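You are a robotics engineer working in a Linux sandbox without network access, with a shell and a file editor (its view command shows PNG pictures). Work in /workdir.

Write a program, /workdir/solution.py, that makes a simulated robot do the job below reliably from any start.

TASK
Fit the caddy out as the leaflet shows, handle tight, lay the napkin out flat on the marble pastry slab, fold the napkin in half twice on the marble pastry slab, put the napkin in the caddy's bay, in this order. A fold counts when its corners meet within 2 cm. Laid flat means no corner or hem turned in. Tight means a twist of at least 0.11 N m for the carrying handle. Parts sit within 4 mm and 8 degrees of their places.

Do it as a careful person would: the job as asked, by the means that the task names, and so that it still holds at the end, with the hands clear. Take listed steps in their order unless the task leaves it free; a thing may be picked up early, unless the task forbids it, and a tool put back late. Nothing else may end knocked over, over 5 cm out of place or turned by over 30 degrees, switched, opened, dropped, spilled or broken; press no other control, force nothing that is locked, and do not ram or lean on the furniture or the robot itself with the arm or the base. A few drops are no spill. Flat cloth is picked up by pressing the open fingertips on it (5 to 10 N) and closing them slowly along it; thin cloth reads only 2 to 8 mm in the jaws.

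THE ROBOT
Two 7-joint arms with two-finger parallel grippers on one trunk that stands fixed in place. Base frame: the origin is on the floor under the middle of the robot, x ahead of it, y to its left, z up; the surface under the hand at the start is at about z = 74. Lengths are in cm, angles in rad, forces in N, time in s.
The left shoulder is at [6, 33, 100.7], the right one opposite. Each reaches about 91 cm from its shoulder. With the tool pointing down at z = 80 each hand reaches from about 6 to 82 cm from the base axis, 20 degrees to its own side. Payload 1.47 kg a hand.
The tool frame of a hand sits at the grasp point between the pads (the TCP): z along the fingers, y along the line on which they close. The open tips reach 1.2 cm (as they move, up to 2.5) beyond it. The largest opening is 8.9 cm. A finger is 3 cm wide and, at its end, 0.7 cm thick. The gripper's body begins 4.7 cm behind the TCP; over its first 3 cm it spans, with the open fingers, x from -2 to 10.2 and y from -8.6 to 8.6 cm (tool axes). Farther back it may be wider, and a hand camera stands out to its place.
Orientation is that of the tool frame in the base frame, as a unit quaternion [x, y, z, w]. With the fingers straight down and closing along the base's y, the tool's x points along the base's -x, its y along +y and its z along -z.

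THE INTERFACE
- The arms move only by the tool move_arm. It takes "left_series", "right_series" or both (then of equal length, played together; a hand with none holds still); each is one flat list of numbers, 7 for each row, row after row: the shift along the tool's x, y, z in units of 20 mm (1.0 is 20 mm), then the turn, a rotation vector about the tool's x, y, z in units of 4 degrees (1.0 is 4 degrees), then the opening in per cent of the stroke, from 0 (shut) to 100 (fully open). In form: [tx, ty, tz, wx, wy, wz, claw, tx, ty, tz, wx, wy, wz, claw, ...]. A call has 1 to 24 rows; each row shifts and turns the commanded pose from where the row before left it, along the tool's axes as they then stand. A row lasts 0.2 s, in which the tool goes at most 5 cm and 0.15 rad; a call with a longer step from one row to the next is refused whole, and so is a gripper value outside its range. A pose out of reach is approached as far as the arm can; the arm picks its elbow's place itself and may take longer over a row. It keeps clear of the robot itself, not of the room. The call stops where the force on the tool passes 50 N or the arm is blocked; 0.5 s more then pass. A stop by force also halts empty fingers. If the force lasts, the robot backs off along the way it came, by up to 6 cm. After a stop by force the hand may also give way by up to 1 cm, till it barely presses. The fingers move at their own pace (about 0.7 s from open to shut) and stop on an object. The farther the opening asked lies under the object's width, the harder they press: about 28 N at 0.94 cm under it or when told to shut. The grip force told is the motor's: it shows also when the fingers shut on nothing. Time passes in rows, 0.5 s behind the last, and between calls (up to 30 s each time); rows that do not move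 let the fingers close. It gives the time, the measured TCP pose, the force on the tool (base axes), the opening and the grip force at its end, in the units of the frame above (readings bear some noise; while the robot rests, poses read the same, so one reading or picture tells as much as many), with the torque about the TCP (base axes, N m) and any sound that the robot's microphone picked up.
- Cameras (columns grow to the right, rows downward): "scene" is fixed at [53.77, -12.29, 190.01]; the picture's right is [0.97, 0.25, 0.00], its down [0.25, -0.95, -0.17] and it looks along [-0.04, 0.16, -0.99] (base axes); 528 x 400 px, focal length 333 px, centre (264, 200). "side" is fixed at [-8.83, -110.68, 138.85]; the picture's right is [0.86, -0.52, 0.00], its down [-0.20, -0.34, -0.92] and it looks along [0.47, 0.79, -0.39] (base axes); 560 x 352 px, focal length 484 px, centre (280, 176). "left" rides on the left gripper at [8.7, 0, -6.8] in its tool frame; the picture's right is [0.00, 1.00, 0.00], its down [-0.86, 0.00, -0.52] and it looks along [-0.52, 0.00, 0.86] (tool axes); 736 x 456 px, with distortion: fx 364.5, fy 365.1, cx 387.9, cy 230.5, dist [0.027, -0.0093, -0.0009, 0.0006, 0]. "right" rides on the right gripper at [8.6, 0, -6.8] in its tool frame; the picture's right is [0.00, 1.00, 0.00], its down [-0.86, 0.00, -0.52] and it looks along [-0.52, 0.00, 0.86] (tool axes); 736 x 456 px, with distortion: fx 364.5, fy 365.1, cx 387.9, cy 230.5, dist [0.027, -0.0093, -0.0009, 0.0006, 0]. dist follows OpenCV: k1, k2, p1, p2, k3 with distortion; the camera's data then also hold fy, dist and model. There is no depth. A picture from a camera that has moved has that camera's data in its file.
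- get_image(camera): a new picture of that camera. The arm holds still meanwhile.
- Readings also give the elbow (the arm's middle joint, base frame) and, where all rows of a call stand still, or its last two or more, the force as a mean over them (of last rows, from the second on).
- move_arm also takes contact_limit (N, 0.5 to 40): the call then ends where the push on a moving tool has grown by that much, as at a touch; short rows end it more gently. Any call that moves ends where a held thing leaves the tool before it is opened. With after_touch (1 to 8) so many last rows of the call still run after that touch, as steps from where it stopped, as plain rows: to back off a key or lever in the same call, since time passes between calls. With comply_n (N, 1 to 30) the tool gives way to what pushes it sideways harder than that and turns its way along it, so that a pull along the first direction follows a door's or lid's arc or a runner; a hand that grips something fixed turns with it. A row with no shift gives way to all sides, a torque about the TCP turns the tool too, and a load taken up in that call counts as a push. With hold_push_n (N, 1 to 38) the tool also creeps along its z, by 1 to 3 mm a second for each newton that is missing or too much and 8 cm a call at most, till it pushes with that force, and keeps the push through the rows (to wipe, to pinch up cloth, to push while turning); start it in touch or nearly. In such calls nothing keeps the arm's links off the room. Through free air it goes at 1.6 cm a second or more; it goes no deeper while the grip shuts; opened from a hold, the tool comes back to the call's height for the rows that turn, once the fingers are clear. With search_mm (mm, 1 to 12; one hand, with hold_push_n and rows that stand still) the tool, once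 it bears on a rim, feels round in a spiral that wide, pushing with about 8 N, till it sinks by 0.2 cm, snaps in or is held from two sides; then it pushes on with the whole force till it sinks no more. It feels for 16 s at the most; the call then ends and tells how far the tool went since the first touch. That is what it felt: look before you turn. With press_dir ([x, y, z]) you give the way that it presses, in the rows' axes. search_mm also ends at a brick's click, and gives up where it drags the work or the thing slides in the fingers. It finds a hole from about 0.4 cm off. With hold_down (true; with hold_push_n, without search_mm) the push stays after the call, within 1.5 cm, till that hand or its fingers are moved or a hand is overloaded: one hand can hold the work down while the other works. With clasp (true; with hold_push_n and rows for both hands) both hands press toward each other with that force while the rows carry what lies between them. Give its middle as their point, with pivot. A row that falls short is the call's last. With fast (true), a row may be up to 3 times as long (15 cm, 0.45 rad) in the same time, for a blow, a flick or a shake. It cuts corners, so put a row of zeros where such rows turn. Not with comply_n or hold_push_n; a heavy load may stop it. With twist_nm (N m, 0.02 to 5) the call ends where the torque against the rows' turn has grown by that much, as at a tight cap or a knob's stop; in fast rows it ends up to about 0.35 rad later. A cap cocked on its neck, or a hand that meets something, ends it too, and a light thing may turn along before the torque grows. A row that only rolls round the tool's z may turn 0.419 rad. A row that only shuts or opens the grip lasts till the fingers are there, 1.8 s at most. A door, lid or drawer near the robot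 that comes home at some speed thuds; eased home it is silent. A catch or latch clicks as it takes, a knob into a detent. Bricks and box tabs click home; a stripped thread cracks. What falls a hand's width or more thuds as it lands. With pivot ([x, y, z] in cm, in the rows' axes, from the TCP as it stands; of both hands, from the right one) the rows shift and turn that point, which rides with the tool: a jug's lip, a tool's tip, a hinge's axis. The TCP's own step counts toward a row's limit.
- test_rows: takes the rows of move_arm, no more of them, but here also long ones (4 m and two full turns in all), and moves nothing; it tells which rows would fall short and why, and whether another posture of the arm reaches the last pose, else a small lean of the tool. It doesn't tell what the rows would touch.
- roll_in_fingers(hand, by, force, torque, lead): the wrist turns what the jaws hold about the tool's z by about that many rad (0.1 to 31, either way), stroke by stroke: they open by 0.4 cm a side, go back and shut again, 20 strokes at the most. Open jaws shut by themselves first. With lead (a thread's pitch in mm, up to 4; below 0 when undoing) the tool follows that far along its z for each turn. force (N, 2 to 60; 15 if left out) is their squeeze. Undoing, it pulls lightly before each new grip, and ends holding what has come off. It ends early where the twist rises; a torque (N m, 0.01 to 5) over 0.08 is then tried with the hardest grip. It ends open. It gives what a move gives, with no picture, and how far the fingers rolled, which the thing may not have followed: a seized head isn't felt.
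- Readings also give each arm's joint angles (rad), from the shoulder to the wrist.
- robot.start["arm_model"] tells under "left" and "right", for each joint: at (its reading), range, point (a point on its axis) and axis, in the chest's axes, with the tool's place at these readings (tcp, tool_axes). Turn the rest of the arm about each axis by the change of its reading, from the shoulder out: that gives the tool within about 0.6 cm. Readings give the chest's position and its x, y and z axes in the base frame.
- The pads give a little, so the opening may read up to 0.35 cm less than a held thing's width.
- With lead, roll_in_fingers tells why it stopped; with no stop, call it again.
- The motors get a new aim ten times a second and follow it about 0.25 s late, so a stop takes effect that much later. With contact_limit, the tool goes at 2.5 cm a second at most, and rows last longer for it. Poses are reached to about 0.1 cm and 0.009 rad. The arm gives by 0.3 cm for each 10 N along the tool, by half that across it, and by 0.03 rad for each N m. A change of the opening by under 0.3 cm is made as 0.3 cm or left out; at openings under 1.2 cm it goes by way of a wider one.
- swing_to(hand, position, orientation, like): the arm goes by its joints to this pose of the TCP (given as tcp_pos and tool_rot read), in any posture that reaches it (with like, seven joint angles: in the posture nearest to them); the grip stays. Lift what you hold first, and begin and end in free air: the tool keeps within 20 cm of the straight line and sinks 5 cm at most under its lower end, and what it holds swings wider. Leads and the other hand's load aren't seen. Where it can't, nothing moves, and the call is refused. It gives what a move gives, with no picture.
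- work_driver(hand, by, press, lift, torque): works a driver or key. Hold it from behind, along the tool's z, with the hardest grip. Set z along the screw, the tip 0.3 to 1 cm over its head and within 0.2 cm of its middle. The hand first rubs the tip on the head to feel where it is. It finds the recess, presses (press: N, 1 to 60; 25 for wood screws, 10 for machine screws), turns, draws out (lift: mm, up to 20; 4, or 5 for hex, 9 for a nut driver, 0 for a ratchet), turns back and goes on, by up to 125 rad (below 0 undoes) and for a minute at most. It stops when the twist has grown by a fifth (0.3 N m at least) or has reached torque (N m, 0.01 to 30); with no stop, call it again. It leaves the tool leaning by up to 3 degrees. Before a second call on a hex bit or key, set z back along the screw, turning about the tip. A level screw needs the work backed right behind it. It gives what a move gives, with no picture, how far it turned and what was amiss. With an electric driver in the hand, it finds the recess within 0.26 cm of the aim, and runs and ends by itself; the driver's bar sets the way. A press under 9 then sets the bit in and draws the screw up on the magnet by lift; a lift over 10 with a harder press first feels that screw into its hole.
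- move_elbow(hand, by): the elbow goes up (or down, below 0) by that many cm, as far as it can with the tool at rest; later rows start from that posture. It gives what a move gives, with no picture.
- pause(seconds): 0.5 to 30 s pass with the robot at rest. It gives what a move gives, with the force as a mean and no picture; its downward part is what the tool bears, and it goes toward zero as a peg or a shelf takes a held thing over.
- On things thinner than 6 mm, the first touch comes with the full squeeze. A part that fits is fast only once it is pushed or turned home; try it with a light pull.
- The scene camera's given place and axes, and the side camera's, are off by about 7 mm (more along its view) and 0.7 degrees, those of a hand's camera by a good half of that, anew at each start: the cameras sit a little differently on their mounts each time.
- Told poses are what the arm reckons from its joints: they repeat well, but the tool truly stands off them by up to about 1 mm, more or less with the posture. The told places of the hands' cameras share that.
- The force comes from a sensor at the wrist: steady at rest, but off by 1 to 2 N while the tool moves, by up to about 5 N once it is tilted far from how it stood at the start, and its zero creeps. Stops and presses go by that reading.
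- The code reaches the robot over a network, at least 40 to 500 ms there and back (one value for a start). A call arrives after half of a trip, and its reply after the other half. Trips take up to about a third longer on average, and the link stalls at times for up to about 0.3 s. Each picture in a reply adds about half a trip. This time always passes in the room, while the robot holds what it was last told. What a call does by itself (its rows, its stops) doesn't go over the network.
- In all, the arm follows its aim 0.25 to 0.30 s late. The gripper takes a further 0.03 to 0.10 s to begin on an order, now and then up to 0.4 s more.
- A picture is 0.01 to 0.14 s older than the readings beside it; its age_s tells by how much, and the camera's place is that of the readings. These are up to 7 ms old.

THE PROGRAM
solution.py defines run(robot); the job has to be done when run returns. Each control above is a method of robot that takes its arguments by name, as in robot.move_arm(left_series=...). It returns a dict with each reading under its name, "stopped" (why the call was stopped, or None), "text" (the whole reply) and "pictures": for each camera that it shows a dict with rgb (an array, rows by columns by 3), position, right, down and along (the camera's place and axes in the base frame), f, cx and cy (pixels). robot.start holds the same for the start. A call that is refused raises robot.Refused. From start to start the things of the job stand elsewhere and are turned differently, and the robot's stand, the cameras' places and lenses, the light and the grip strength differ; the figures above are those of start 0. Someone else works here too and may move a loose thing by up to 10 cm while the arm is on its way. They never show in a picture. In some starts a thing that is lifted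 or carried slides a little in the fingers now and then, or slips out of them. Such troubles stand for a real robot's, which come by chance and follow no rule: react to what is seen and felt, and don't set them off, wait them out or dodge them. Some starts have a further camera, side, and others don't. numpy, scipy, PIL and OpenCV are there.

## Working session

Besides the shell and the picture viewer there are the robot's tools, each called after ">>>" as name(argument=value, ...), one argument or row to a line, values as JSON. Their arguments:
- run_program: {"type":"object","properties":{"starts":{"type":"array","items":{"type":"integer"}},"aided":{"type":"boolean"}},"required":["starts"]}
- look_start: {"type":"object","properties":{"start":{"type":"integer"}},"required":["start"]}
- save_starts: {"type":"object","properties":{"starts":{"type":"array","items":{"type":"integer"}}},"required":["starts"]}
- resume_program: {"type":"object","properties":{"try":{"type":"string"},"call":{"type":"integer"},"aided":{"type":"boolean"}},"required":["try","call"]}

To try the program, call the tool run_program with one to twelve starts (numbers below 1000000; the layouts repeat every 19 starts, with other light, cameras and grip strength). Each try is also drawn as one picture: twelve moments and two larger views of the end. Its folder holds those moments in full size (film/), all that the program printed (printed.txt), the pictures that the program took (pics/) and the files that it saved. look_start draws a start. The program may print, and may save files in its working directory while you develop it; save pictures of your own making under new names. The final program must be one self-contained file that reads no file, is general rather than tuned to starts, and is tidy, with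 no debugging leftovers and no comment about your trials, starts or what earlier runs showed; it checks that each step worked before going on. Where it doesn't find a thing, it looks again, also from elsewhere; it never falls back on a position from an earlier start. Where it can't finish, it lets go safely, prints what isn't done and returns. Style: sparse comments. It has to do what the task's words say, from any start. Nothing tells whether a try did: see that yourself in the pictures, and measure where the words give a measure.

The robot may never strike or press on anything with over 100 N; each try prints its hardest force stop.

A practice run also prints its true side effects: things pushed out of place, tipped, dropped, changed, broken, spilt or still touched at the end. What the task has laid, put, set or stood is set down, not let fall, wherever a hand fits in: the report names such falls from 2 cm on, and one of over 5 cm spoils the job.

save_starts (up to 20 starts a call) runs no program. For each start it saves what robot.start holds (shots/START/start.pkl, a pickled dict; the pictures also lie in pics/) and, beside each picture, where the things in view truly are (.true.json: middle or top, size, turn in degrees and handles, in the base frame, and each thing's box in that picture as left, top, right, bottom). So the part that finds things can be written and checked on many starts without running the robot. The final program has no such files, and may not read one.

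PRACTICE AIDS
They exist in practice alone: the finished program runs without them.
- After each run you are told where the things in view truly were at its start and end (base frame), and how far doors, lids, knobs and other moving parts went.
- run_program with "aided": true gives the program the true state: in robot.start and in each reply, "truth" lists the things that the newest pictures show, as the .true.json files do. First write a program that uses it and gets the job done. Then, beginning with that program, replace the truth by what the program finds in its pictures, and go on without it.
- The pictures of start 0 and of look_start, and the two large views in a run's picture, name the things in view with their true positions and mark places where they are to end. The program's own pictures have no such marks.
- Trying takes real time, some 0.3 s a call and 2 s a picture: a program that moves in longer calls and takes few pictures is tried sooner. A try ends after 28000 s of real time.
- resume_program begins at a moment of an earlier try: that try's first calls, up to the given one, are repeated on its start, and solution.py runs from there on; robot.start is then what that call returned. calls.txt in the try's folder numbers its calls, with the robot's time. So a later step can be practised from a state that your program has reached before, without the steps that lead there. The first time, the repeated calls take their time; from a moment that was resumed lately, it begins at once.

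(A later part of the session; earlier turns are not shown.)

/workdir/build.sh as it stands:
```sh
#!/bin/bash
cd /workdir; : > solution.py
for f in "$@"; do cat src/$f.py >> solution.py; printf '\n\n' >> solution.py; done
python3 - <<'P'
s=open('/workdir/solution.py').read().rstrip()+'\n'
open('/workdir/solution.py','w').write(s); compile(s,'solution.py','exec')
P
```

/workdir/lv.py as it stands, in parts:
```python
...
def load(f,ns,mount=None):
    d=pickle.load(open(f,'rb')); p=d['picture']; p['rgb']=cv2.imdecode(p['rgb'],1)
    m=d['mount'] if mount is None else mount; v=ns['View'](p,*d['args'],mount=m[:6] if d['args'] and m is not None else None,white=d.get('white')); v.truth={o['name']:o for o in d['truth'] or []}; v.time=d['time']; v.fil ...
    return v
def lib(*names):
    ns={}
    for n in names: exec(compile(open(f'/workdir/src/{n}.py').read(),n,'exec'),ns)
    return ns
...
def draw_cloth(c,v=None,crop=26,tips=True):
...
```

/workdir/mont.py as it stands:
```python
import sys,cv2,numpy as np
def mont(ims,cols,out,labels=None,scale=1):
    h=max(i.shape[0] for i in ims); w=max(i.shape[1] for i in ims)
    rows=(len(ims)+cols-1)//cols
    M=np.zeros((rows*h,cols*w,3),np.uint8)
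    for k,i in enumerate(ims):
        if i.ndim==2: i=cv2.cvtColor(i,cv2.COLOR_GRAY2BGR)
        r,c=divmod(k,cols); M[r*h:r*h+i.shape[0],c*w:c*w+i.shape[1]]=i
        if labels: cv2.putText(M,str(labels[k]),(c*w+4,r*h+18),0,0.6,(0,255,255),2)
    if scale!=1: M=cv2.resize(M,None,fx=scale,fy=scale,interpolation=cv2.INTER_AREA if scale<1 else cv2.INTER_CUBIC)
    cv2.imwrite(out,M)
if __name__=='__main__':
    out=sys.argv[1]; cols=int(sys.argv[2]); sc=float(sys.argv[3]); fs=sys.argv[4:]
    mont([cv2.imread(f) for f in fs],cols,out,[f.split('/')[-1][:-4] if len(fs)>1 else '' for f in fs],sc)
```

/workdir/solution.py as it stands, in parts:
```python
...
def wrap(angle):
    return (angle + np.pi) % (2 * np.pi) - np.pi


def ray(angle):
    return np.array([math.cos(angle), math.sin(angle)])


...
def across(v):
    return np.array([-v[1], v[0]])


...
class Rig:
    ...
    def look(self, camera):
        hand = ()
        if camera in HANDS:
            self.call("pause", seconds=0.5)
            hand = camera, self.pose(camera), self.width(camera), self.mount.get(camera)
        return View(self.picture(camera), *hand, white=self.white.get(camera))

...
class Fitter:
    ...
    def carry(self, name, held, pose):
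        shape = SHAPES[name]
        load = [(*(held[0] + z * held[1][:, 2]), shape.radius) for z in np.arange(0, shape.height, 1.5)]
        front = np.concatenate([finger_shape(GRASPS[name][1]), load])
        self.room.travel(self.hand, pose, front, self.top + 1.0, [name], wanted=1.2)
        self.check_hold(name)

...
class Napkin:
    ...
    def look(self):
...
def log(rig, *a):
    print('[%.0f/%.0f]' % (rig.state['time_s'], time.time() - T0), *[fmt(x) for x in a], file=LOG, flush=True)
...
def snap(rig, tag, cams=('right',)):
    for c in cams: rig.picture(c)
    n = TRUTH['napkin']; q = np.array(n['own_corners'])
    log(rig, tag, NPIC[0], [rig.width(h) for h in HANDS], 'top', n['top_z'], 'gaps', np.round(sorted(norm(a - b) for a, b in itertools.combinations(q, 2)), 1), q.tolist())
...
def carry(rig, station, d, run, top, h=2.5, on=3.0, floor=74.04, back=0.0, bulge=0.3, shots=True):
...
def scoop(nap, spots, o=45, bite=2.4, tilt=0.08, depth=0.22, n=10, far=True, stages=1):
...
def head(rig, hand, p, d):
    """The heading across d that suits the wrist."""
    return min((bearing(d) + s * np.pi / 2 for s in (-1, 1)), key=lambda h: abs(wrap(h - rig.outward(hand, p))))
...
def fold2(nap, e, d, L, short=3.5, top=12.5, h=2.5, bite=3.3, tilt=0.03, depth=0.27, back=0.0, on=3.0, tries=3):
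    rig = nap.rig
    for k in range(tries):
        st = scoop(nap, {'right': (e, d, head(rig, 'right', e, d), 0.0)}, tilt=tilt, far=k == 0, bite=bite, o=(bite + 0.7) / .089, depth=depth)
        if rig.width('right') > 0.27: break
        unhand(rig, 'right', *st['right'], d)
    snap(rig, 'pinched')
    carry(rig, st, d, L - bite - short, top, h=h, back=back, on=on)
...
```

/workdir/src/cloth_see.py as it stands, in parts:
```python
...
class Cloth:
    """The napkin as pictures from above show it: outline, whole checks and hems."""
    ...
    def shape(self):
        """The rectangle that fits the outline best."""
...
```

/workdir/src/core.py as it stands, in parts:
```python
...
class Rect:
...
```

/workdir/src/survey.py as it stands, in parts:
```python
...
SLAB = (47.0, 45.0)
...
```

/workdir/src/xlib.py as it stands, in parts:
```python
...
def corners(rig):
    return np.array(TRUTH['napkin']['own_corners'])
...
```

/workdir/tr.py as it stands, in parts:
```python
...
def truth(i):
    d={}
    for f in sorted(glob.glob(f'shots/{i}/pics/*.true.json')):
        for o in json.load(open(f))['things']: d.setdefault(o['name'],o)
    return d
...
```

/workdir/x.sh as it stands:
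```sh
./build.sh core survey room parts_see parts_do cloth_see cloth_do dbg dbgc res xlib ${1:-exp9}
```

```bash
cd /workdir && cat src/xlib.py src/dbg.py src/dbgc.py src/res.py src/exp7.py src/exp9.py src/exp5.py; cat mkres.py vm.py vc.py c10.py ed.py
```

```text
def snap(rig, tag, cams=('right',)):
    for c in cams: rig.picture(c)
    n = TRUTH['napkin']; q = np.array(n['own_corners'])
    log(rig, tag, NPIC[0], [rig.width(h) for h in HANDS], 'top', n['top_z'], 'gaps', np.round(sorted(norm(a - b) for a, b in itertools.combinations(q, 2)), 1), q.tolist())
def hover(self, station, o):
    for hand in ("right", "left"):
        position, axes = station.get(hand, self.rig.parked(hand))
        self.room.reach(hand, (position + 3 * UP, axes), o)
def close(rig, station, o, force=7):
    drop = (TIP - tip_length(o * .089) - 0.3)
    rig.move([{hand: (p + drop * r[:, 2], r, o) for hand, (p, r) in station.items()}], step=1.0, contact_limit=4)
    for grips in ([o] * 4, [*np.linspace(o, 0, int(o / 6)), 0, 0]):
        rig.play({hand: [[0] * 6 + [g] for g in grips] for hand in station}, hold_push_n=force)
def grip(xy, heading, lean=0.0, z=74.04):
    r = tool(heading, abs(lean), heading + np.pi * (lean < 0)); return at(xy, z + 1.5 * abs(math.sin(lean))) - TIP * r[:, 2], r
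def mover(station, floor=74.04):
    mid = at(np.mean([p + TIP * r[:, 2] for p, r in station.values()], 0), floor)
    def st(xy, z, g=0, spin=0.0, tilt=(0, 0, 0)):
        R = turn(np.array(tilt, float)) @ turn(spin * UP)
        return {hand: (at(xy, z) + R @ (p - mid), R @ r, g) for hand, (p, r) in station.items()}
    return mid, st
def sweep(rig, station, angle, goal, hang, drag, h=3.0, on=4.0, floor=74.0, spin=0.0, back=0.0, keep=False):
    mid, st = mover(station); d = ray(angle); run = hang + drag + 3; start = goal - run * d; tilt = back * at(across(d), 0)
    rig.move([st(mid[:2], mid[2] + hang + 4), st(start, floor + hang + 4, 0, spin), st(start, floor + hang + 2.5, 0, spin)]); rig.call('pause', seconds=1.0); snap(rig, 'hang', list(station)[:1])
    rig.move([st(start + 6 * d, floor + hang - 2, 0, spin), st(goal - 6 * d, floor + h + 1.5, 0, spin, tilt), st(goal, floor + h, 0, spin, tilt)], step=3); snap(rig, 'laid', list(station)[:1])
    rig.move([st(goal, floor + h, 25, spin, tilt) | {'rows': 3}, st(goal + on * d, floor + h + 5 - 3 * back, 25, spin, tilt)], step=2)
def begin(robot):
    rig, room, slab, fitter = setup(robot)
    nap = Napkin(rig, room, slab, fitter.caddy); nap.centre = slab.centre
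    return rig, nap
def frame_of(rig, angle):
    rig.picture('right'); q = np.array(TRUTH['napkin']['corners'])[:, :2]
    e = q - np.roll(q, 1, 0); a = np.angle(((e @ [1, 1j]) ** 4).sum()) / 4
    a += np.pi / 2 * round(wrap(angle - a) / (np.pi / 2)); f = Rect(q.mean(0), a); f.size = 2 * abs(f.local(q)).mean(0); return f
def run(robot):
    try: main(*begin(robot))
    except Exception: print(traceback.format_exc(), file=LOG, flush=True)
def nip(nap, spots, o=45, bite=2.4, force=7, n=8, lag=1):
    """spots: hand -> (edge point, inward, heading, lean)."""
    rig = nap.rig; half = o * .089 / 2
    station = {h: grip(e + (bite - half) * d, heading, lean) for h, (e, d, heading, lean) in spots.items()}
    hover(nap, station, o)
    drop = (TIP - tip_length(o * .089) - 0.3)
    rig.move([{hand: (p + drop * r[:, 2], r, o) for hand, (p, r) in station.items()}], step=1.0, contact_limit=4)
    rig.play({hand: [[0] * 6 + [o]] * 4 for hand in station}, hold_push_n=force)
    rows = {}
    for h, (e, d, _, _) in spots.items():
        sign = np.sign(station[h][1][:2, 1] @ d); step = sign * (half - 0.1) / n / 2
        shifts = [step] * n + [0] * (lag + 2); grips = [o] * lag + [*np.linspace(o, 0, n + 1)[1:]] + [0, 0]
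        rows[h] = [[0, s, 0, 0, 0, 0, g] for s, g in zip(shifts, grips)]
    try: rig.play(rows, hold_push_n=force)
    except Slipped: log(rig, 'slipped in nip')
    return {h: (p + at((half - 0.1) * spots[h][1], 0), r) for h, (p, r) in station.items()}
def carry(rig, station, d, run, top, h=2.5, on=3.0, floor=74.04, back=0.0, bulge=0.3, shots=True):
    mid, st = mover(station); tilt = back * at(across(d), 0)
    ts = np.linspace(0, 1, 13)[1:]
    zs = top * ((1 - bulge) * (1 - abs(2 * ts - 1)) + bulge * np.sin(np.pi * ts) ** 0.7); zs = np.where(ts > 0.5, h + zs * (top - h) / top, zs)
    path = [st(mid[:2] + t * run * d, floor + z, 0, 0, tilt * ramp(t, 0.4, 1)) for t, z in zip(ts, np.nan_to_num(zs, nan=h))]
    glide(rig, path[:6], 3)
    if shots: snap(rig, 'top', ['right', 'scene'])
    glide(rig, path[6:], 3); snap(rig, 'laid', ['right'] if shots else ['scene'])
    goal = mid[:2] + run * d
    rig.move([st(goal, floor + h, 25, 0, tilt) | {'rows': 3}, st(goal + on * d, floor + h + 4, 25, 0, tilt)], step=2)
def glide(rig, path, step):
    try: rig.move(path, step=step)
    except Slipped:
        snap(rig, 'SLIP', ['left'])
        i = int(np.argmin([sum(norm(pose[0] - rig.pose(hand)[0]) for hand, pose in station.items()) for station in path]))
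        glide(rig, path[i:], step)
def scoop_pose(e, d, heading, tilt, lean, w, bite, z):
    """Tool pose with the inner finger's face at `bite` inside the edge and the outer finger's heel at height z."""
    r = turn(-tilt * at(across(d), 0)) @ tool(heading, abs(lean), heading + np.pi * (lean < 0))
    u = r[:, 1] * np.sign(r[:2, 1] @ d); tip = tip_length(w) * r[:, 2]
    p = at(e + bite * d, 0) - tip - w / 2 * u
    low = (tip - (w / 2 + 0.7) * u)[2] - 1.5 * abs(r[2, 0])
    return at(p, z - low), r
def scoop(nap, spots, o=45, bite=2.4, tilt=0.08, depth=0.22, n=10, far=True, stages=1):
    rig = nap.rig; w0 = o * .089
    pose = lambda h, w, z: scoop_pose(*spots[h][:3], tilt, spots[h][3], w, bite, z)
    station = {h: pose(h, w0, rig.table) for h in spots}
    if far: hover(nap, station, o)
    else: rig.move([{h: (p + 3 * UP, r, o) for h, (p, r) in station.items()}])
    rig.move([{h: (*pose(h, w0, rig.table + 0.4), o) for h in spots}]); rig.call('pause', seconds=0.5); f0 = {h: rig.force(h)[2] for h in spots}
    rig.move([{h: (*pose(h, w0, rig.table - depth), o) for h in spots} | {'rows': 2}]); rig.call('pause', seconds=0.5)
    f1 = {h: rig.force(h)[2] - f0[h] for h in spots}
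    ws = [*np.linspace(w0, 0, n + 1)[1:], 0, 0]; fs = []
    traces = {h: [pose(h, w0, rig.table - depth)] + [pose(h, max(w, 0.3), rig.table - depth + 0.03 * np.clip(f1[h] - depth / 0.03, -7, 7)) for w in ws] for h in spots}
    rows = {h: [[*(r.T @ (b - a) / 2), 0, 0, 0, w / .089] for (a, r), (b, _), w in zip(t, t[1:], ws)] for h, t in traces.items()}
    for part in np.array_split(np.arange(len(ws)), stages):
        try: rig.play({h: [rows[h][i] for i in part] for h in spots})
        except Slipped: log(rig, 'slipped in scoop')
        fs.append([rig.force(h)[2] - f0[h] for h in spots])
        if stages > 1: rig.picture(list(spots)[-1])
    log(rig, 'scoop', f1, fs, [rig.width(h) for h in spots])
    return {h: pose(h, 0.3, rig.table) for h in spots}
def corners(rig):
    return np.array(TRUTH['napkin']['own_corners'])
def head(rig, hand, p, d):
    """The heading across d that suits the wrist."""
    return min((bearing(d) + s * np.pi / 2 for s in (-1, 1)), key=lambda h: abs(wrap(h - rig.outward(hand, p))))
def flip(nap, hand, tip, target, c=0.4, side=(0, 0), short=3.3, top=None, h=2.5, d=None, o=45):
    rig = nap.rig; way = unit(target - tip); d = way if d is None else d; p = tip + c * d + side
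    station = {hand: grip(p, head(rig, hand, p, d))}
    nap.room.reach(hand, (station[hand][0] + 3 * UP, station[hand][1]), o)
    try: close(rig, station, o)
    except Slipped: log(rig, 'slipped in close')
    snap(rig, 'pinched', [hand])
    run = norm(target - tip) - c - short
    carry(rig, station, way, run, top or 0.42 * norm(target - tip) - 1.5, h=h, shots=False)
def brush(nap, hand, a, b, z=1.0, lean=0.0, lift=2.0, grip_=0):
    rig = nap.rig; d = unit(b - a); r = tool(head(rig, hand, a, d), lean, bearing(d))
    pose = lambda p, h: (at(p, rig.table + h) - TIP * r[:, 2], r, grip_)
    nap.room.reach(hand, pose(a, z + 5)[:2], grip_)
    rig.go(hand, pose(a, z)); snap(rig, 'down', [hand])
    rig.go(hand, pose((a + b) / 2, z), step=1.5); snap(rig, 'half', [hand])
    rig.go(hand, pose(b - 2 * d, z), pose(b + 1 * d, z + lift), step=1.5); snap(rig, 'end', [hand])
    rig.go(hand, pose(b + 2 * d, z + 7))
def unhand(rig, hand, p, r, d):
    try: rig.go(hand, (p + 1.5 * UP - at(0.5 * d, 0), r, 0)); rig.move([{hand: (None, None, 25), 'rows': 3}])
    except Slipped: pass
    rig.move([{hand: (p + 5 * UP - at(3.5 * d, 0), r, 25)}], step=2)
def fold2(nap, e, d, L, short=3.5, top=12.5, h=2.5, bite=3.3, tilt=0.03, depth=0.27, back=0.0, on=3.0, tries=3):
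    rig = nap.rig
    for k in range(tries):
        st = scoop(nap, {'right': (e, d, head(rig, 'right', e, d), 0.0)}, tilt=tilt, far=k == 0, bite=bite, o=(bite + 0.7) / .089, depth=depth)
        if rig.width('right') > 0.27: break
        unhand(rig, 'right', *st['right'], d)
    snap(rig, 'pinched')
    carry(rig, st, d, L - bite - short, top, h=h, back=back, on=on)
def square(nap):
    cloth = nap.look(); q = corners(nap.rig); cs = cloth.shape.corners()
    return np.roll(cs, -int(np.argmin(np.linalg.norm(cs - q.mean(0)[:2], axis=1))), 0)
def stow(nap, e, d, angle, bite=3.3, tilt=0.03, lead=5.0, h=2.5, L=16.7, hang=None, o=None, depth=0.27, flipped=True):
    rig = nap.rig; o = o or (bite + 0.7) / .089; heading = head(rig, 'right', e, d)
    station = scoop(nap, {'right': (e, d, heading, 0.0)}, tilt=tilt, bite=bite, o=o, depth=depth); snap(rig, 'pinched')
    p, r = station['right']; station = {'right': (p + TIP * r[:, 2] + TIP * UP, tool(heading))}
    mid, st = mover(station); w = ray(angle); spin = wrap(angle - bearing(d if flipped else -d)); floor = 75.6
    hang = hang or L - bite + 1; goal = nap.caddy.world(BAY_CENTRE) + (hang - L / 2) * w; run = hang + lead; start = goal - run * w
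    out = lambda p, a: a * at(across(ray(rig.outward('right', p))), 0) * -1
    side = 0.3 * at(w, 0) * np.sign(w[0]) * (rig.slack('right', at(goal + 3 * w, 84), tool(0)) < 1)
    glide(rig, [st(mid[:2] + 2 * d, 74 + 7), st(mid[:2] + 7 * d, 74 + 15), st(mid[:2] + 7 * d, 74 + hang + 8)], 3); rig.call('pause', seconds=1); snap(rig, 'hang')
    glide(rig, [st(start, 74 + hang + 8, 0, spin, out(start, 0.45)), st(start, floor + hang + 2.5, 0, spin, out(start, 0.35))], 3); rig.call('pause', seconds=1); snap(rig, 'over')
    glide(rig, [st(start + 8 * w, floor + hang - 2.5, 0, spin, out(start, 0.2)), st(goal - 3 * w, floor + h + 1.5, 0, spin, side), st(goal, floor + h, 0, spin, side)], 2); snap(rig, 'laid')
    rig.move([st(goal, floor + h, 25, spin, side) | {'rows': 3}, st(goal + 3 * w, floor + h + 4, 25, spin, side)], step=2); snap(rig, 'free')
    nap.centre = nap.caddy.world(BAY_CENTRE); nap.look()
def stow2(nap, e, d, angle, path, bite=1.6, tilt=0.55, o=38, flipped=False, hang=15.7, L=16.7, back=0.0, eye=None):
    """path: (distance before the goal, height of the tips above the bay's floor)"""
    rig = nap.rig; heading = head(rig, 'right', e, d); w = ray(angle); bay = nap.caddy.world(BAY_CENTRE)
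    eye = at(bay + 30 * across(w) * np.sign(across(w)[1]) - 6 * w, 98); nap.room.reach('left', aimed(eye, at(bay - 6 * w, 74), bearing(bay - 6 * w - eye[:2])), 100)
    station = scoop(nap, {'right': (e, d, heading, 0.0)}, tilt=tilt, bite=bite, o=o, depth=0.1); snap(rig, 'pinched')
    p, r = station['right']; station = {'right': (p + TIP * r[:, 2] + TIP * UP, tool(heading))}
    mid, st = mover(station); spin = wrap(angle - bearing(d if flipped else -d)); floor = 75.6
    goal = bay + (hang - L / 2 + 1) * w
    def at_(run, h, g=0):
        xy = goal - run * w; a = next(a for a in np.arange(0, 1, 0.05) if rig.slack('right', at(xy, floor + h + 2), tool(0, a, rig.outward('right', xy))) > 1.5)
        return st(xy, floor + h, g, spin, -a * at(across(ray(rig.outward('right', xy))), 0) + back * ramp(h, 12, 4) * at(across(w), 0))
    glide(rig, [st(mid[:2] + 2 * d, 74 + 7), st(mid[:2] + 7 * d, 74 + 14), st(mid[:2] + 12 * d, 74 + hang + 1), st(mid[:2] + 12 * d, 74 + hang + 8)], 3); rig.call('pause', seconds=1); snap(rig, 'hang')
    glide(rig, [at_(path[0][0], hang + 7)], 3)
    for run, h in path:
        glide(rig, [at_(run, h)], 2); snap(rig, 'at %s %s' % (run, h), ['left'])
    rig.move([at_(0, h, 25) | {'rows': 3}, at_(-2, h + 4, 25)], step=2); snap(rig, 'free', ['left'])
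    rig.go('left', rig.parked('left')); nap.centre = bay; nap.look()
import pickle, time, traceback
T0 = time.time(); LOG = open('log.txt', 'w')
def fmt(x):
    if isinstance(x, (np.ndarray, float, np.floating)): return np.round(x, 2).tolist()
    if isinstance(x, (tuple, list)): return [fmt(y) for y in x]
    if isinstance(x, dict): return {k: fmt(y) for k, y in x.items() if k not in ('box', 'size', 'name')}
    return x
def log(rig, *a):
    print('[%.0f/%.0f]' % (rig.state['time_s'], time.time() - T0), *[fmt(x) for x in a], file=LOG, flush=True)
TRUTH = {}
NPIC = [0]
def err(name, place):
    o = TRUTH.get({'handle': 'carrying handle', 'lid': 'mustard pot lid'}.get(name, name))
    return o and (place.along(SHAPES[name].height / 2) - o['centre'], o['tilt'])
def picture(self, camera):
    reply = self.robot.get_image(camera=camera)
    picture = reply["pictures"][camera]
    for o in reply.get('truth') or []: TRUTH[o['name']] = o
    args = (camera, self.pose(camera), self.width(camera)) if camera in HANDS else ()
    NPIC[0] += 1
    pic = dict(picture); pic['rgb'] = cv2.imencode('.png', np.asarray(pic['rgb']))[1]
    pickle.dump(dict(picture=pic, args=args, mount=self.mount.get(camera), white=self.white.get(camera), table=self.table, truth=reply.get('truth'), time=self.state['time_s']), open('view_%03d_%s.pkl' % (NPIC[0], camera), 'wb'))
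    return picture
Rig.picture = picture
_call = Rig.call
def call(self, name, **kw):
    try: return _call(self, name, **kw)
    finally:
        for line in self.state['text'].split('\n'):
            if 'out of reach' in line or 'sound' in line or 'clear of' in line or ('stop' in line and 'as was asked' not in line and 'so far' not in line): log(self, '  !', line[:200])
Rig.call = call
import random
_look = Napkin.look
def look(self):
    cloth = _look(self); n = TRUTH.get('napkin')
    extra = ()
    if n:
        q = np.array(n['own_corners']); d = sorted(norm(a - b) for a, b in itertools.combinations(q, 2))
        extra = 'open', n['lies_open'], 'top', n.get('top_z'), 'gaps', np.round(d, 1), 'z', q[:, 2], 'err', cloth.shape.centre - q.mean(0)[:2]
    log(self.rig, 'LOOK', NPIC[0], *extra, 'area', cloth.area / SIDE ** 2, 'size', cloth.shape.size, 'sides', cloth.sides, 'flaws', cloth.flaws, 'cut', len(cloth.cut), 'hems', [(round(h.length), h.corner) for h in cloth.hems])
    return cloth
Napkin.look = look

STATE = {'mount': {'right': [0.2564309644541883, -0.06558710085740241, 0.3661531568534772, -0.007938833684099096, -0.003221157110301029, -0.0038185978762039293]}, 'white': {'right': [190.60174560546875, 175.87261962890625, 157.5568389892578]}, 'table': 74.04192222222223, 'truth': {'table caddy': {'centre': [49.7, 17.4, 75.9], 'yaw': -173.0}, 'salt shaker': {'centre': [47.1, 45.4, 78.3], 'yaw': 26.0}, 'pepper shaker': {'centre': [29.7, 27.0, 78.3], 'yaw': -6.0}, 'toothpick holder': {'centre': [54.3, 36.6, 78.1], 'yaw': -55.0}, 'mustard pot': {'centre': [40.3, 42.1, 77.1], 'yaw': 21.0}, 'mustard pot lid': {'centre': [48.0, 36.5, 76.3], 'yaw': -90.0}, 'carrying handle': {'centre': [54.0, 42.7, 81.1], 'yaw': -90.0}, 'napkin': {'centre': [49.2, 21.0, 76.2]}, 'marble pastry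 slab': {'top': [49.5, -19.5, 74.0], 'yaw': 90.0}, "caddy's bay": {'top': [49.3, 20.3, 75.6], 'yaw': -173.0}, 'small maple board': {'centre': [43.5, 25.5, 74.5], 'yaw': -90.0}, 'handle block': {'centre': [54.0, 42.7, 75.8], 'yaw': -90.0}, 'caddy leaflet': {'centre': [80.1, 14.1, 87.3], 'yaw': -89.0}}, 'start': {'chest position': [0.01, 0.0, 100.7], 'arm_model': {'left': {'at': [1.25332, -0.7182, -0.69516, 2.14484, -0.4379, 1.5879, -2.45777], 'range': [[-3.05433, 3.05433], [-2.02458, 2.05949], [-3.05433, 3.05433], [-0.05236, 3.15905], [-3.05433, 3.05433], [-1.65806, 3.10669], [-3.05433, 3.05433]], 'point': [[6.0, 33.0, 0.0], [6.0, 33.0, 0.0], [-0.02, 51.32, 22.06], [4.12, 49.48, 24.71], [32.62, 30.41, 32.27], [32.62, 30.41, 32.27], [38.51, 25.63, 22.56]], 'axis': [[0.0, 0.0, -1.0], [0.95, 0.3122, 0.0], [0.2055, -0.6252, -0.753], [0.5789, 0.698, -0.4215], [-0.7742, 0.6328, -0.0155], [0.6328, 0.7743, 0.0028], [-0.0006, -0.0031, 1.0]], 'slides': [False, False, False, False, False, False, False], 'tcp': [38.52, 25.68, 7.58], 'tool_axes': [[-1.0, 0.0014, -0.0006], [0.0014, 1.0, 0.0031], [0.0006, 0.0031, -1.0]]}, 'right': {'at': [0.88837, -0.31189, -0.22585, 2.04081, -0.07173, 1.40324, -2.46091], 'range': [[-3.05433, 3.05433], [-2.02458, 2.05949], [-3.05433, 3.05433], [-0.05236, 3.15905], [-3.05433, 3.05433], [-1.65806, 3.10669], [-3.05433, 3.05433]], 'point': [[6.0, -33.0, 0.0], [6.0, -33.0, 0.0], [0.33, -39.98, 27.89], [4.32, -36.94, 29.46], [31.81, -15.19, 31.45], [31.81, -15.19, 31.45], [37.73, -10.38, 21.76]], 'axis': [[0.0, 0.0, 1.0], [-0.7761, 0.6306, 0.0], [-0.1935, -0.2381, 0.9518], [-0.622, 0.78, 0.0687], [0.7641, 0.6238, -0.1645], [-0.6326, 0.7745, -0.0019], [0.0029, -0.0001, -1.0]], 'slides': [False, False, False, False, False, False, False], 'tcp': [37.77, -10.38,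 6.78], 'tool_axes': [[-1.0, -0.0042, -0.0029], [-0.0042, 1.0, -0.0001], [0.0029, -0.0001, -1.0]]}}}}
def setup(robot):
    for k, v in STATE['start'].items(): robot.start.setdefault(k, v)
    rig = Rig(robot); room = Room(rig); T = STATE['truth']
    rig.mount = {k: np.array(v) for k, v in STATE['mount'].items()}; rig.white = {k: np.array(v) for k, v in STATE['white'].items()}; rig.table = STATE['table']
    slab = Rect(T['marble pastry slab']['top'], 0, SLAB); L = T['caddy leaflet']; c = T['table caddy']
    for level in range(1, 5): room.add(f"leaflet {level}", Rect(L['centre'], np.radians(L['yaw'] + 90), (LEAFLET[0] * (1.25 - level / 4), LEAFLET[1])), 74 + LEAFLET_HEIGHT * level / 4, 0.3)
    f = Fitter.__new__(Fitter); f.rig, f.room, f.slab, f.hand, f.places, f.seated, f.top = rig, room, slab, 'left', {}, set(SHAPES), rig.table + CADDY_TOP
    f.note_caddy(Rect(c['centre'], np.radians(c['yaw']), CADDY))
    for name, shape in SHAPES.items():
        o = T.get({'handle': 'carrying handle', 'lid': 'mustard pot lid'}.get(name, name))
        if o: room.add('loose ' + name, Rect(o['centre'], 0), o['centre'][2] + shape.height / 2, shape.radius)
    return rig, room, slab, f
import random
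_look = Napkin.look
def look(self):
    cloth = _look(self); n = TRUTH.get('napkin')
    extra = ()
    if n:
        q = np.array(n['own_corners']); d = sorted(norm(a - b) for a, b in itertools.combinations(q, 2))
        extra = 'open', n['lies_open'], 'top', n.get('top_z'), 'gaps', np.round(d, 1)
    log(self.rig, 'LOOK', NPIC[0], *extra, 'area', cloth.area / SIDE ** 2, 'size', cloth.shape.size, 'sides', cloth.sides, 'flaws', cloth.flaws, 'cut', len(cloth.cut), 'hems', [(round(h.length), h.corner) for h in cloth.hems])
    return cloth
Napkin.look = look

_let_go = Napkin.let_go
def let_go(self, station, goal):
    rig = self.rig
    def moved(ahead, up, grip):
        return {hand: (position + at(ahead * ray(goal.angle), up), axes, grip) for hand, (position, axes) in station.items()}
    log(rig, 'release', STYLE[0])
    if STYLE[0] == 'A':
        rig.move([moved(0, -0.7, 0)])
        rig.move([moved(GATHER * t, -0.8, PINCH * t) for t in np.linspace(0, 1, 7)[1:]], hold_push_n=3)
        rig.move([moved(GATHER, 5, PINCH)], step=2)
    elif STYLE[0] == 'L':
        rig.move([moved(0, 0.7, 0), moved(0, 0.7, LOOSE) | {"rows": 3}, moved(3.5, 4.2, LOOSE)], step=1.5)
    else: _let_go(self, station, goal)
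Napkin.let_go = let_go
STYLE = ['D']

def setup(robot):
    rig = Rig(robot); room = Room(rig)
    for o in robot.start.get('truth', []): TRUTH[o['name']] = o
    slab, views = survey(rig, room)
    fitter = Fitter(rig, room, slab, views)
    for name, shape in SHAPES.items():
        fitter.seated.add(name); fitter.note(name, fitter.seat(name))
        o = TRUTH.get({'handle': 'carrying handle', 'lid': 'mustard pot lid'}.get(name, name))
        if o: room.add('loose ' + name, Rect(o['centre'], 0), o['centre'][2] + shape.height / 2, shape.radius)
    return rig, room, slab, fitter

def run(robot):
    try:
        rig, room, slab, fitter = setup(robot)
        STYLE[0] = 'DLA'[int(round(slab.centre[0] + slab.centre[1] * 7 + fitter.caddy.centre[0])) % 3]
        if STYLE[0] == 'L': BACKS[:] = [(0.45, 2.0), (0.2, 0.8), (0, 0)]
        nap = Napkin(rig, room, slab, fitter.caddy)
        cloth = nap.spread()
        nap.fold(cloth, False)
        nap.fold(nap.look(), True)
        nap.stow(nap.look())
        nap.look()
    except Exception:
        print(traceback.format_exc(), file=LOG, flush=True)
def main(rig, nap):
    D, C, O, P = square(nap)
    stow2(nap, (O + P) / 2, unit(D - P), nap.caddy.angle, [(22, 18), (19, 16.2), (15, 14.5), (10, 12), (5, 8), (0, 2.5)])
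def run(robot):
    rig = Rig(robot); room = Room(rig)
    try:
        slab, views = survey(rig, room)
        fitter = Fitter(rig, room, slab, views)
        fitter.fit_out()
        room.view('left', fitter.caddy.centre, 35, (0, 0))
    except Exception:
        log(rig, traceback.format_exc())
import sys,pickle,glob,re,base64,numpy as np
from tr import *
run,s=sys.argv[1],int(sys.argv[2]); d=f'runs/{run}_start{s}'
S=dict(mount={},white={}); T={}
for f in sorted(glob.glob(d+'/view_*.pkl')):
    v=pickle.load(open(f,'rb')); cam=f.split('_')[-1][:-4]
    if v['mount'] is not None: S['mount'][cam]=list(map(float,v['mount']))
    if v['white'] is not None: S['white'][cam]=list(map(float,v['white']))
    S['table']=float(v['table'])
    for o in v['truth'] or []: T[o['name']]=o
S['truth']={k:{a:b for a,b in o.items() if a in('centre','top','yaw')} for k,o in T.items()}
st=start(s%19); S['start']={k:st[k] for k in ('chest position','arm_model')}
open('src/res.py','w').write('STATE = '+repr(S)+'''
def setup(robot):
    for k, v in STATE['start'].items(): robot.start.setdefault(k, v)
    rig = Rig(robot); room = Room(rig); T = STATE['truth']
    rig.mount = {k: np.array(v) for k, v in STATE['mount'].items()}; rig.white = {k: np.array(v) for k, v in STATE['white'].items()}; rig.table = STATE['table']
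    slab = Rect(T['marble pastry slab']['top'], 0, SLAB); L = T['caddy leaflet']; c = T['table caddy']
    for level in range(1, 5): room.add(f"leaflet {level}", Rect(L['centre'], np.radians(L['yaw'] + 90), (LEAFLET[0] * (1.25 - level / 4), LEAFLET[1])), 74 + LEAFLET_HEIGHT * level / 4, 0.3)
    f = Fitter.__new__(Fitter); f.rig, f.room, f.slab, f.hand, f.places, f.seated, f.top = rig, room, slab, 'left', {}, set(SHAPES), rig.table + CADDY_TOP
    f.note_caddy(Rect(c['centre'], np.radians(c['yaw']), CADDY))
    for name, shape in SHAPES.items():
        o = T.get({'handle': 'carrying handle', 'lid': 'mustard pot lid'}.get(name, name))
        if o: room.add('loose ' + name, Rect(o['centre'], 0), o['centre'][2] + shape.height / 2, shape.radius)
    return rig, room, slab, f
''')
print(S['mount'],S['table'])
"""python vm.py RUN cols scale [ids] : montage of a run's pictures"""
import sys; from lv import *
ns=lib('core'); d=glob.glob('runs/%s*'%sys.argv[1])[0]; ims=[];L=[]
for f in sorted(glob.glob(d+'/view*')):
    n=int(f.split('view_')[1][:3])
    if len(sys.argv)>4 and str(n) not in sys.argv[4:]: continue
    v=load(f,ns); ims.append(v.rgb[:,:,::-1].copy()); L.append(f.split('view_')[1][:-4])
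mont(ims,int(sys.argv[2]),'/tmp/a.png',L,float(sys.argv[3]))
"""python vc.py RUN cols scale x0 x1 y0 y1 [ids] : cropped montage"""
import sys; from lv import *
ns=lib('core'); d=glob.glob('runs/%s*'%sys.argv[1])[0]; ims=[];L=[]
x0,x1,y0,y1=map(int,sys.argv[4:8])
for f in sorted(glob.glob(d+'/view*')):
    n=int(f.split('view_')[1][:3])
    if len(sys.argv)>8 and str(n) not in sys.argv[8:]: continue
    v=load(f,ns); ims.append(v.rgb[y0:y1,x0:x1,::-1].copy()); L.append(f.split('view_')[1][:-4])
mont(ims,int(sys.argv[2]),'/tmp/a.png',L,float(sys.argv[3]))
from lv import *
import re
from tr import truth
ns=lib('core','survey','cloth_see'); globals().update(ns)
run=sys.argv[1]; N=int(sys.argv[2]); ims=[];lab=[]
for s in map(int,sys.argv[3:]):
    txt=open(f'runs/{run}_start{s}/log.txt').read(); parts=txt.split('LOOK ')[1:]; row=[]; slab=Rect(truth(s%19)['marble pastry slab']['top'],0,SLAB)
    for p in parts:
        k=int(p.split()[0]); m=re.search(r'LAY (\w+) \[(\S+), (\S+)\] (\S+) (\S+)',p); o=re.search(r'open (\S+)',p)
        if m and 'pinch' not in p: continue
        vs=[load(f'runs/{run}_start{s}/view_{k:03d}_right.pkl',ns)]
        if os.path.exists(f:=f'runs/{run}_start{s}/view_{k-1:03d}_right.pkl') and vs[0].time-(w:=load(f,ns)).time<8: vs.insert(0,w)
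        v=vs[-1]; c=Cloth(vs,v.truth['napkin']['centre'] if 'napkin' in v.truth else slab.centre,74.2,slab)
        if m:
            fr=Rect((float(m[2]),float(m[3])),np.radians(float(m[4])))
            for q in fr.world([(0,float(m[5])/2),(0,-float(m[5])/2)]): cv2.circle(c.rgb,tuple(int(round(t)) for t in c.grid.cell(q)[::-1]),9,(0,255,255),2)
        W=1800//N; row.append((cv2.resize(draw_cloth(c,v,crop=25,tips=False),(W,W),interpolation=cv2.INTER_AREA),f"{s} {o and o[1]} {m[1] if m else ''}{'' if 'laid' in p or not m else ' X'}"))
    while len(row)%N: row.append((row[-1][0]*0,''))
    ims+=[r[0] for r in row]; lab+=[r[1] for r in row]
mont(ims,N,'/tmp/a.png',lab)
def sub(f,a,b,n=1):
    f='/workdir/src/'+f+'.py'; s=open(f).read(); assert s.count(a)>=1,(f,a); open(f,'w').write(s.replace(a,b,n))
def between(f,a,b,new):
    f='/workdir/src/'+f+'.py'; s=open(f).read(); i=s.index(a); j=s.index(b,i) if b else len(s); open(f,'w').write(s[:i]+new+s[j:])
```

```bash
cd /workdir
cat > src/exp9.py <<'E'
def main(rig, nap):
    cloth = nap.look(); s = cloth.shape
    k = int(np.argmin([abs(wrap(s.angle + q * np.pi / 2 - np.pi)) for q in range(4)]))
    d = ray(s.angle + k * np.pi / 2); L, W = np.roll(s.size, k); left = -across(d)
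    e = s.centre - L / 2 * d
    log(rig, 'frame', s.centre, d, L, W)
    spots = {}
    for hand, sign in (('left', 1), ('right', -1)):
        p = e + sign * (W / 2 - 2.2) * left
        spots[hand] = (p, d, head(rig, hand, p, d), 0.0)
    st = scoop(nap, spots, tilt=0.03, bite=2.4, o=3.1 / .089, depth=0.27)
    snap(rig, 'pinched', ['left', 'right'])
    carry(rig, st, d, L - 2.4 - 3.3, 12.5, h=2.5, on=3.0)
    cloth = nap.look(); s = cloth.shape
    k = int(np.argmin([abs(wrap(s.angle + q * np.pi / 2 - np.pi / 2)) for q in range(4)]))
    d = ray(s.angle + k * np.pi / 2); L, W = np.roll(s.size, k)
    fold2(nap, s.centre - L / 2 * d, d, L, short=4.3)
    nap.look()
E
./x.sh && grep -n "def main" solution.py
```

```text
2136:def main(rig, nap):
```

>>> resume_program(
  try="013_start57",
  call=178,
  aided=true,
)

```text
start 57: the program ran to its end; ended at 566 s after 41 calls; force stops 0; side effects: none; picture: runs/043_start57/film.png
truly, at the start (base frame, cm): table caddy middle [49.7, 17.4, 75.9], turned -173.0 degrees; salt shaker middle [47.1, 45.4, 78.3], turned 26.0 degrees; pepper shaker middle [29.7, 27.0, 78.3], turned -6.0 degrees; toothpick holder middle [54.3, 36.6, 78.1], turned -55.0 degrees; mustard pot middle [40.3, 42.1, 77.1], turned 21.0 degrees; mustard pot lid middle [48.0, 36.5, 76.3], turned -90.0 degrees; carrying handle middle [54.0, 42.7, 81.1], turned -90.0 degrees; napkin middle [59.7, -26.4, 75.8], its own corners [[60.0, -35.2, 74.1], [51.9, -27.5, 74.2], [65.6, -15.0, 74.1], [74.9, -27.7, 74.1]], 31% lying open; marble pastry slab top [49.5, -19.5, 74.0], turned 90.0 degrees; caddy's bay top [49.3, 20.3, 75.6], turned -173.0 degrees; small maple board middle [43.5, 25.5, 74.5], turned -90.0 degrees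; handle block middle [54.0, 42.7, 75.8], turned -90.0 degrees; caddy leaflet middle [80.1, 14.1, 87.3], turned -89.0 degrees
truly, at the end (base frame, cm): table caddy middle [49.7, 17.4, 75.9], turned -173.0 degrees; salt shaker middle [47.1, 45.4, 78.3], turned 26.0 degrees; pepper shaker middle [29.7, 27.0, 78.3], turned -6.0 degrees; toothpick holder middle [54.3, 36.6, 78.1], turned -55.0 degrees; mustard pot middle [40.3, 42.1, 77.1], turned 21.0 degrees; mustard pot lid middle [48.0, 36.5, 76.3], turned -90.0 degrees; carrying handle middle [54.0, 42.7, 81.1], turned -90.0 degrees; napkin middle [39.5, -11.6, 74.5], its own corners [[31.7, -3.4, 74.8], [31.8, -4.3, 75.4], [31.3, -3.3, 74.1], [32.8, -3.6, 74.5]], 25% lying open; marble pastry slab top [49.5, -19.5, 74.0], turned 90.0 degrees; caddy's bay top [49.4, 20.3, 75.6], turned -173.0 degrees; handle block middle [54.0, 42.7, 75.8], turned -90.0 degrees; small maple board middle [43.5, 25.5, 74.5], turned -90.0 degrees
```

```bash
cd /workdir && cat runs/043*/log.txt | cut -c1-420; python vm.py 043 4 0.6
```

```text
[495/8] LOOK 1 open 0.98 top 75.4 gaps [32.0, 32.6, 32.6, 33.0, 45.2, 46.9] z [74.1, 74.1, 74.1, 75.2] err [0.55, 0.21] area 0.99 size [32.95, 32.55] sides [32.13, 32.13, 32.26, 32.75] flaws [0.83, 0.86] cut 0 hems [[33, [1.0, 0.0]], [33, [0.0, 0.5]], [32, [0.5, 1.0]]]
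[495/8] frame [47.85, -19.79] [-1.0, 0.01] 32.55 32.95
[514/44] scoop {'left': 3.03, 'right': 5.47} [[9.85, 6.78]] [0.36, 0.16]
[514/48] pinched 3 [0.36, 0.16] top 75.5 gaps [30.8, 30.9, 32.9, 33.1, 45.0, 45.4] [[62.2, -36.9, 74.1], [31.3, -36.5, 74.1], [31.6, -3.4, 74.1], [62.4, -4.0, 75.0]]
[518/65] top 5 [0.16, 0.16] top 87.2 gaps [20.7, 21.3, 32.8, 33.2, 39.0, 39.3] [[49.2, -36.4, 85.6], [31.3, -36.5, 74.1], [31.5, -3.3, 74.1], [48.4, -3.6, 86.1]]
[521/76] laid 6 [0.16, 0.16] top 77.6 gaps [4.3, 4.6, 32.7, 33.1, 33.2, 33.4] [[35.4, -36.4, 75.4], [31.3, -36.5, 74.1], [31.5, -3.3, 74.1], [35.1, -3.7, 77.0]]
[534/95] LOOK 7 open 0.49 top 75.8 gaps [1.6, 2.0, 32.8, 32.9, 33.2, 33.3] z [74.4, 74.1, 74.1, 74.7] err [7.39, 0.25] area 0.5 size [32.63, 16.38] sides [15.15, 33.76, 16.12, 32.88] flaws [1.26, 0.5] cut 0 hems [[17, [1.0, 0.0]], [8, [0.0, 1.0]], [13, [0.0, 1.0]], [34, [1.0, 1.0]]]
[552/136] scoop {'right': 10.92} [[11.19]] [0.44]
[552/139] pinched 8 [3.96, 0.44] top 77.0 gaps [1.6, 1.8, 32.7, 32.8, 33.1, 33.3] [[33.5, -36.5, 75.8], [32.9, -36.4, 74.1], [31.4, -3.3, 74.1], [32.8, -3.7, 74.7]]
[554/156] top 10 [3.96, 0.44] top 89.0 gaps [1.6, 3.1, 22.9, 23.5, 23.8, 24.5] [[31.5, -21.5, 89.0], [32.9, -23.8, 87.4], [31.4, -3.3, 74.1], [32.8, -3.7, 74.7]]
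[558/172] laid 11 [3.96, 0.44] top 79.9 gaps [1.6, 3.3, 7.6, 8.2, 8.3, 8.9] [[32.0, -9.1, 79.9], [32.7, -11.3, 77.6], [31.4, -3.2, 74.1], [32.8, -3.6, 74.7]]
[566/187] LOOK 12 open 0.25 top 77.0 gaps [0.8, 1.1, 1.2, 1.5, 1.6, 1.7] z [74.8, 75.4, 74.1, 74.5] err [7.65, -8.23] area 0.25 size [16.0, 16.75] sides [16.63, 16.5, 16.25, 16.38] flaws [0.75, 0.27] cut 0 hems [[16, [1.0, 0.0]], [17, [1.0, 1.0]], [17, [0.0, 1.0]]]
```

View /tmp/a.png

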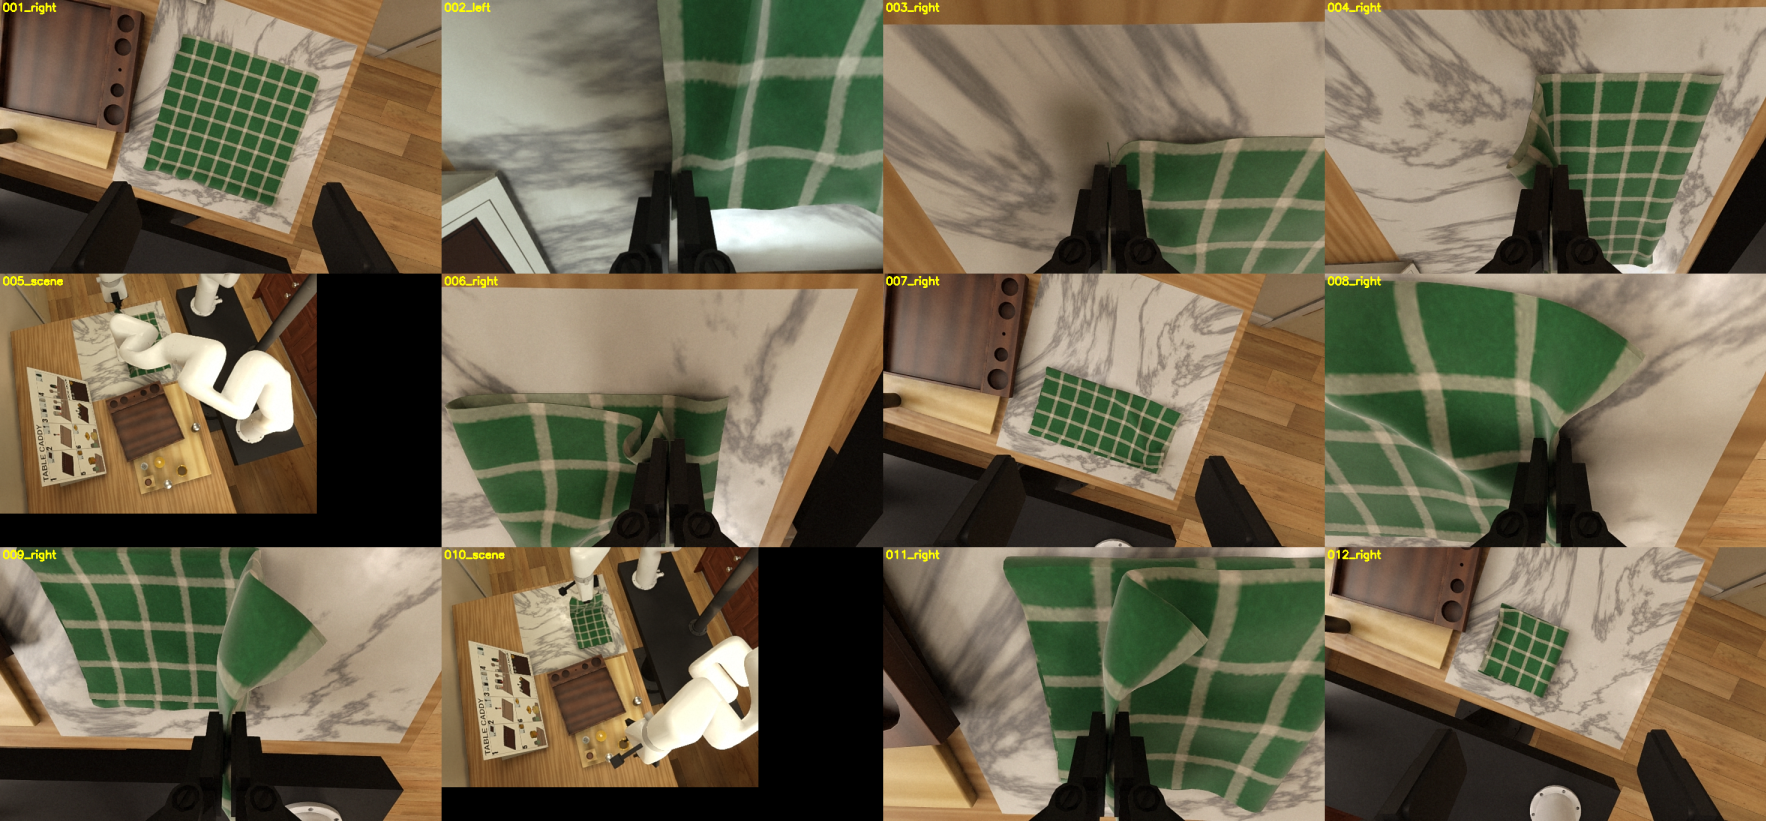

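```bash
cd /workdir && cat lv.py; python - <<'E'
from lv import *
ns=lib('core','survey','cloth_see'); globals().update(ns)
ims=[]
for k in (1,7,12):
    v=load(f'runs/043_start57/view_{k:03d}_right.pkl',ns); print(v.truth['napkin']['own_corners'])
    c=Cloth([v],v.truth['napkin']['centre'],74.2,Rect((49.5,-19.5),0,SLAB)); print(c.shape.corners().round(1).tolist())
    ims.append(cv2.resize(draw_cloth(c,v,crop=20,tips=False),(640,640),interpolation=cv2.INTER_CUBIC))
mont(ims,3,'/tmp/a.png',['1','7','12'])
E
```

```text
import os,sys,pickle,glob,cv2,numpy as np
sys.path.insert(0,'/workdir/src')
from mont import mont
def load(f,ns,mount=None):
    d=pickle.load(open(f,'rb')); p=d['picture']; p['rgb']=cv2.imdecode(p['rgb'],1)
    m=d['mount'] if mount is None else mount; v=ns['View'](p,*d['args'],mount=m[:6] if d['args'] and m is not None else None,white=d.get('white')); v.truth={o['name']:o for o in d['truth'] or []}; v.time=d['time']; v.file=f; v.table=d['table']
    return v
def lib(*names):
    ns={}
    for n in names: exec(compile(open(f'/workdir/src/{n}.py').read(),n,'exec'),ns)
    return ns
def top(im): return np.ascontiguousarray(im[::-1,::-1,::-1] if im.ndim==3 else im[::-1,::-1])
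def draw_cloth(c,v=None,crop=26,tips=True):
    im=c.rgb.copy(); im[~c.seen]//=2; g=c.grid
    P=lambda xy:tuple(int(round(t)) for t in g.cell(xy)[::-1])
    for p in c.outline: im[P(p)[1],P(p)[0]]=(255,255,0)
    for ce,a in c.checks: cv2.circle(im,P(ce),3,(255,255,255),-1)
    for h in c.hems: cv2.line(im,P(h.ends[0]),P(h.ends[1]),(255,0,255),2); cv2.circle(im,P(h.ends[0]),5,(0,0,255),[1,2,-1][int(2*h.corner[0])]); cv2.circle(im,P(h.ends[1]),5,(0,0,255),[1,2,-1][int(2*h.corner[1])])
    if v is not None and 'napkin' in v.truth:
        for q in v.truth['napkin']['own_corners']: cv2.circle(im,P(q),3,(255,0,0),-1)
    x,y=P(c.centre); n=int(crop/g.step); im=cv2.copyMakeBorder(im,n,n,n,n,0)[y:y+2*n,x:x+2*n]
    im=top(im)
    if tips:
        for sc,p,o in c.tips()[:3]:
            q=P(p); q=(n-(q[0]-x),n-(q[1]-y)); cv2.putText(im,'%.1f'%sc,q,0,0.5,(255,0,0),2); cv2.circle(im,q,2,(255,0,0),-1)
    return im
[[63.8, -36.7, 74.1], [31.2, -36.1, 74.1], [31.1, -3.1, 74.1], [63.1, -4.1, 75.2]]
[[64.0, -36.4], [64.3, -3.4], [31.7, -3.2], [31.4, -36.2]]
[[33.1, -36.6, 74.4], [31.1, -36.5, 74.1], [31.4, -3.3, 74.1], [32.8, -3.7, 74.7]]
[[47.6, -36.2], [47.9, -3.5], [31.4, -3.4], [31.2, -36.1]]
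[[31.7, -3.4, 74.8], [31.8, -4.3, 75.4], [31.3, -3.3, 74.1], [32.8, -3.6, 74.5]]
[[47.9, -19.8], [47.9, -3.8], [31.1, -3.9], [31.1, -19.9]]
```

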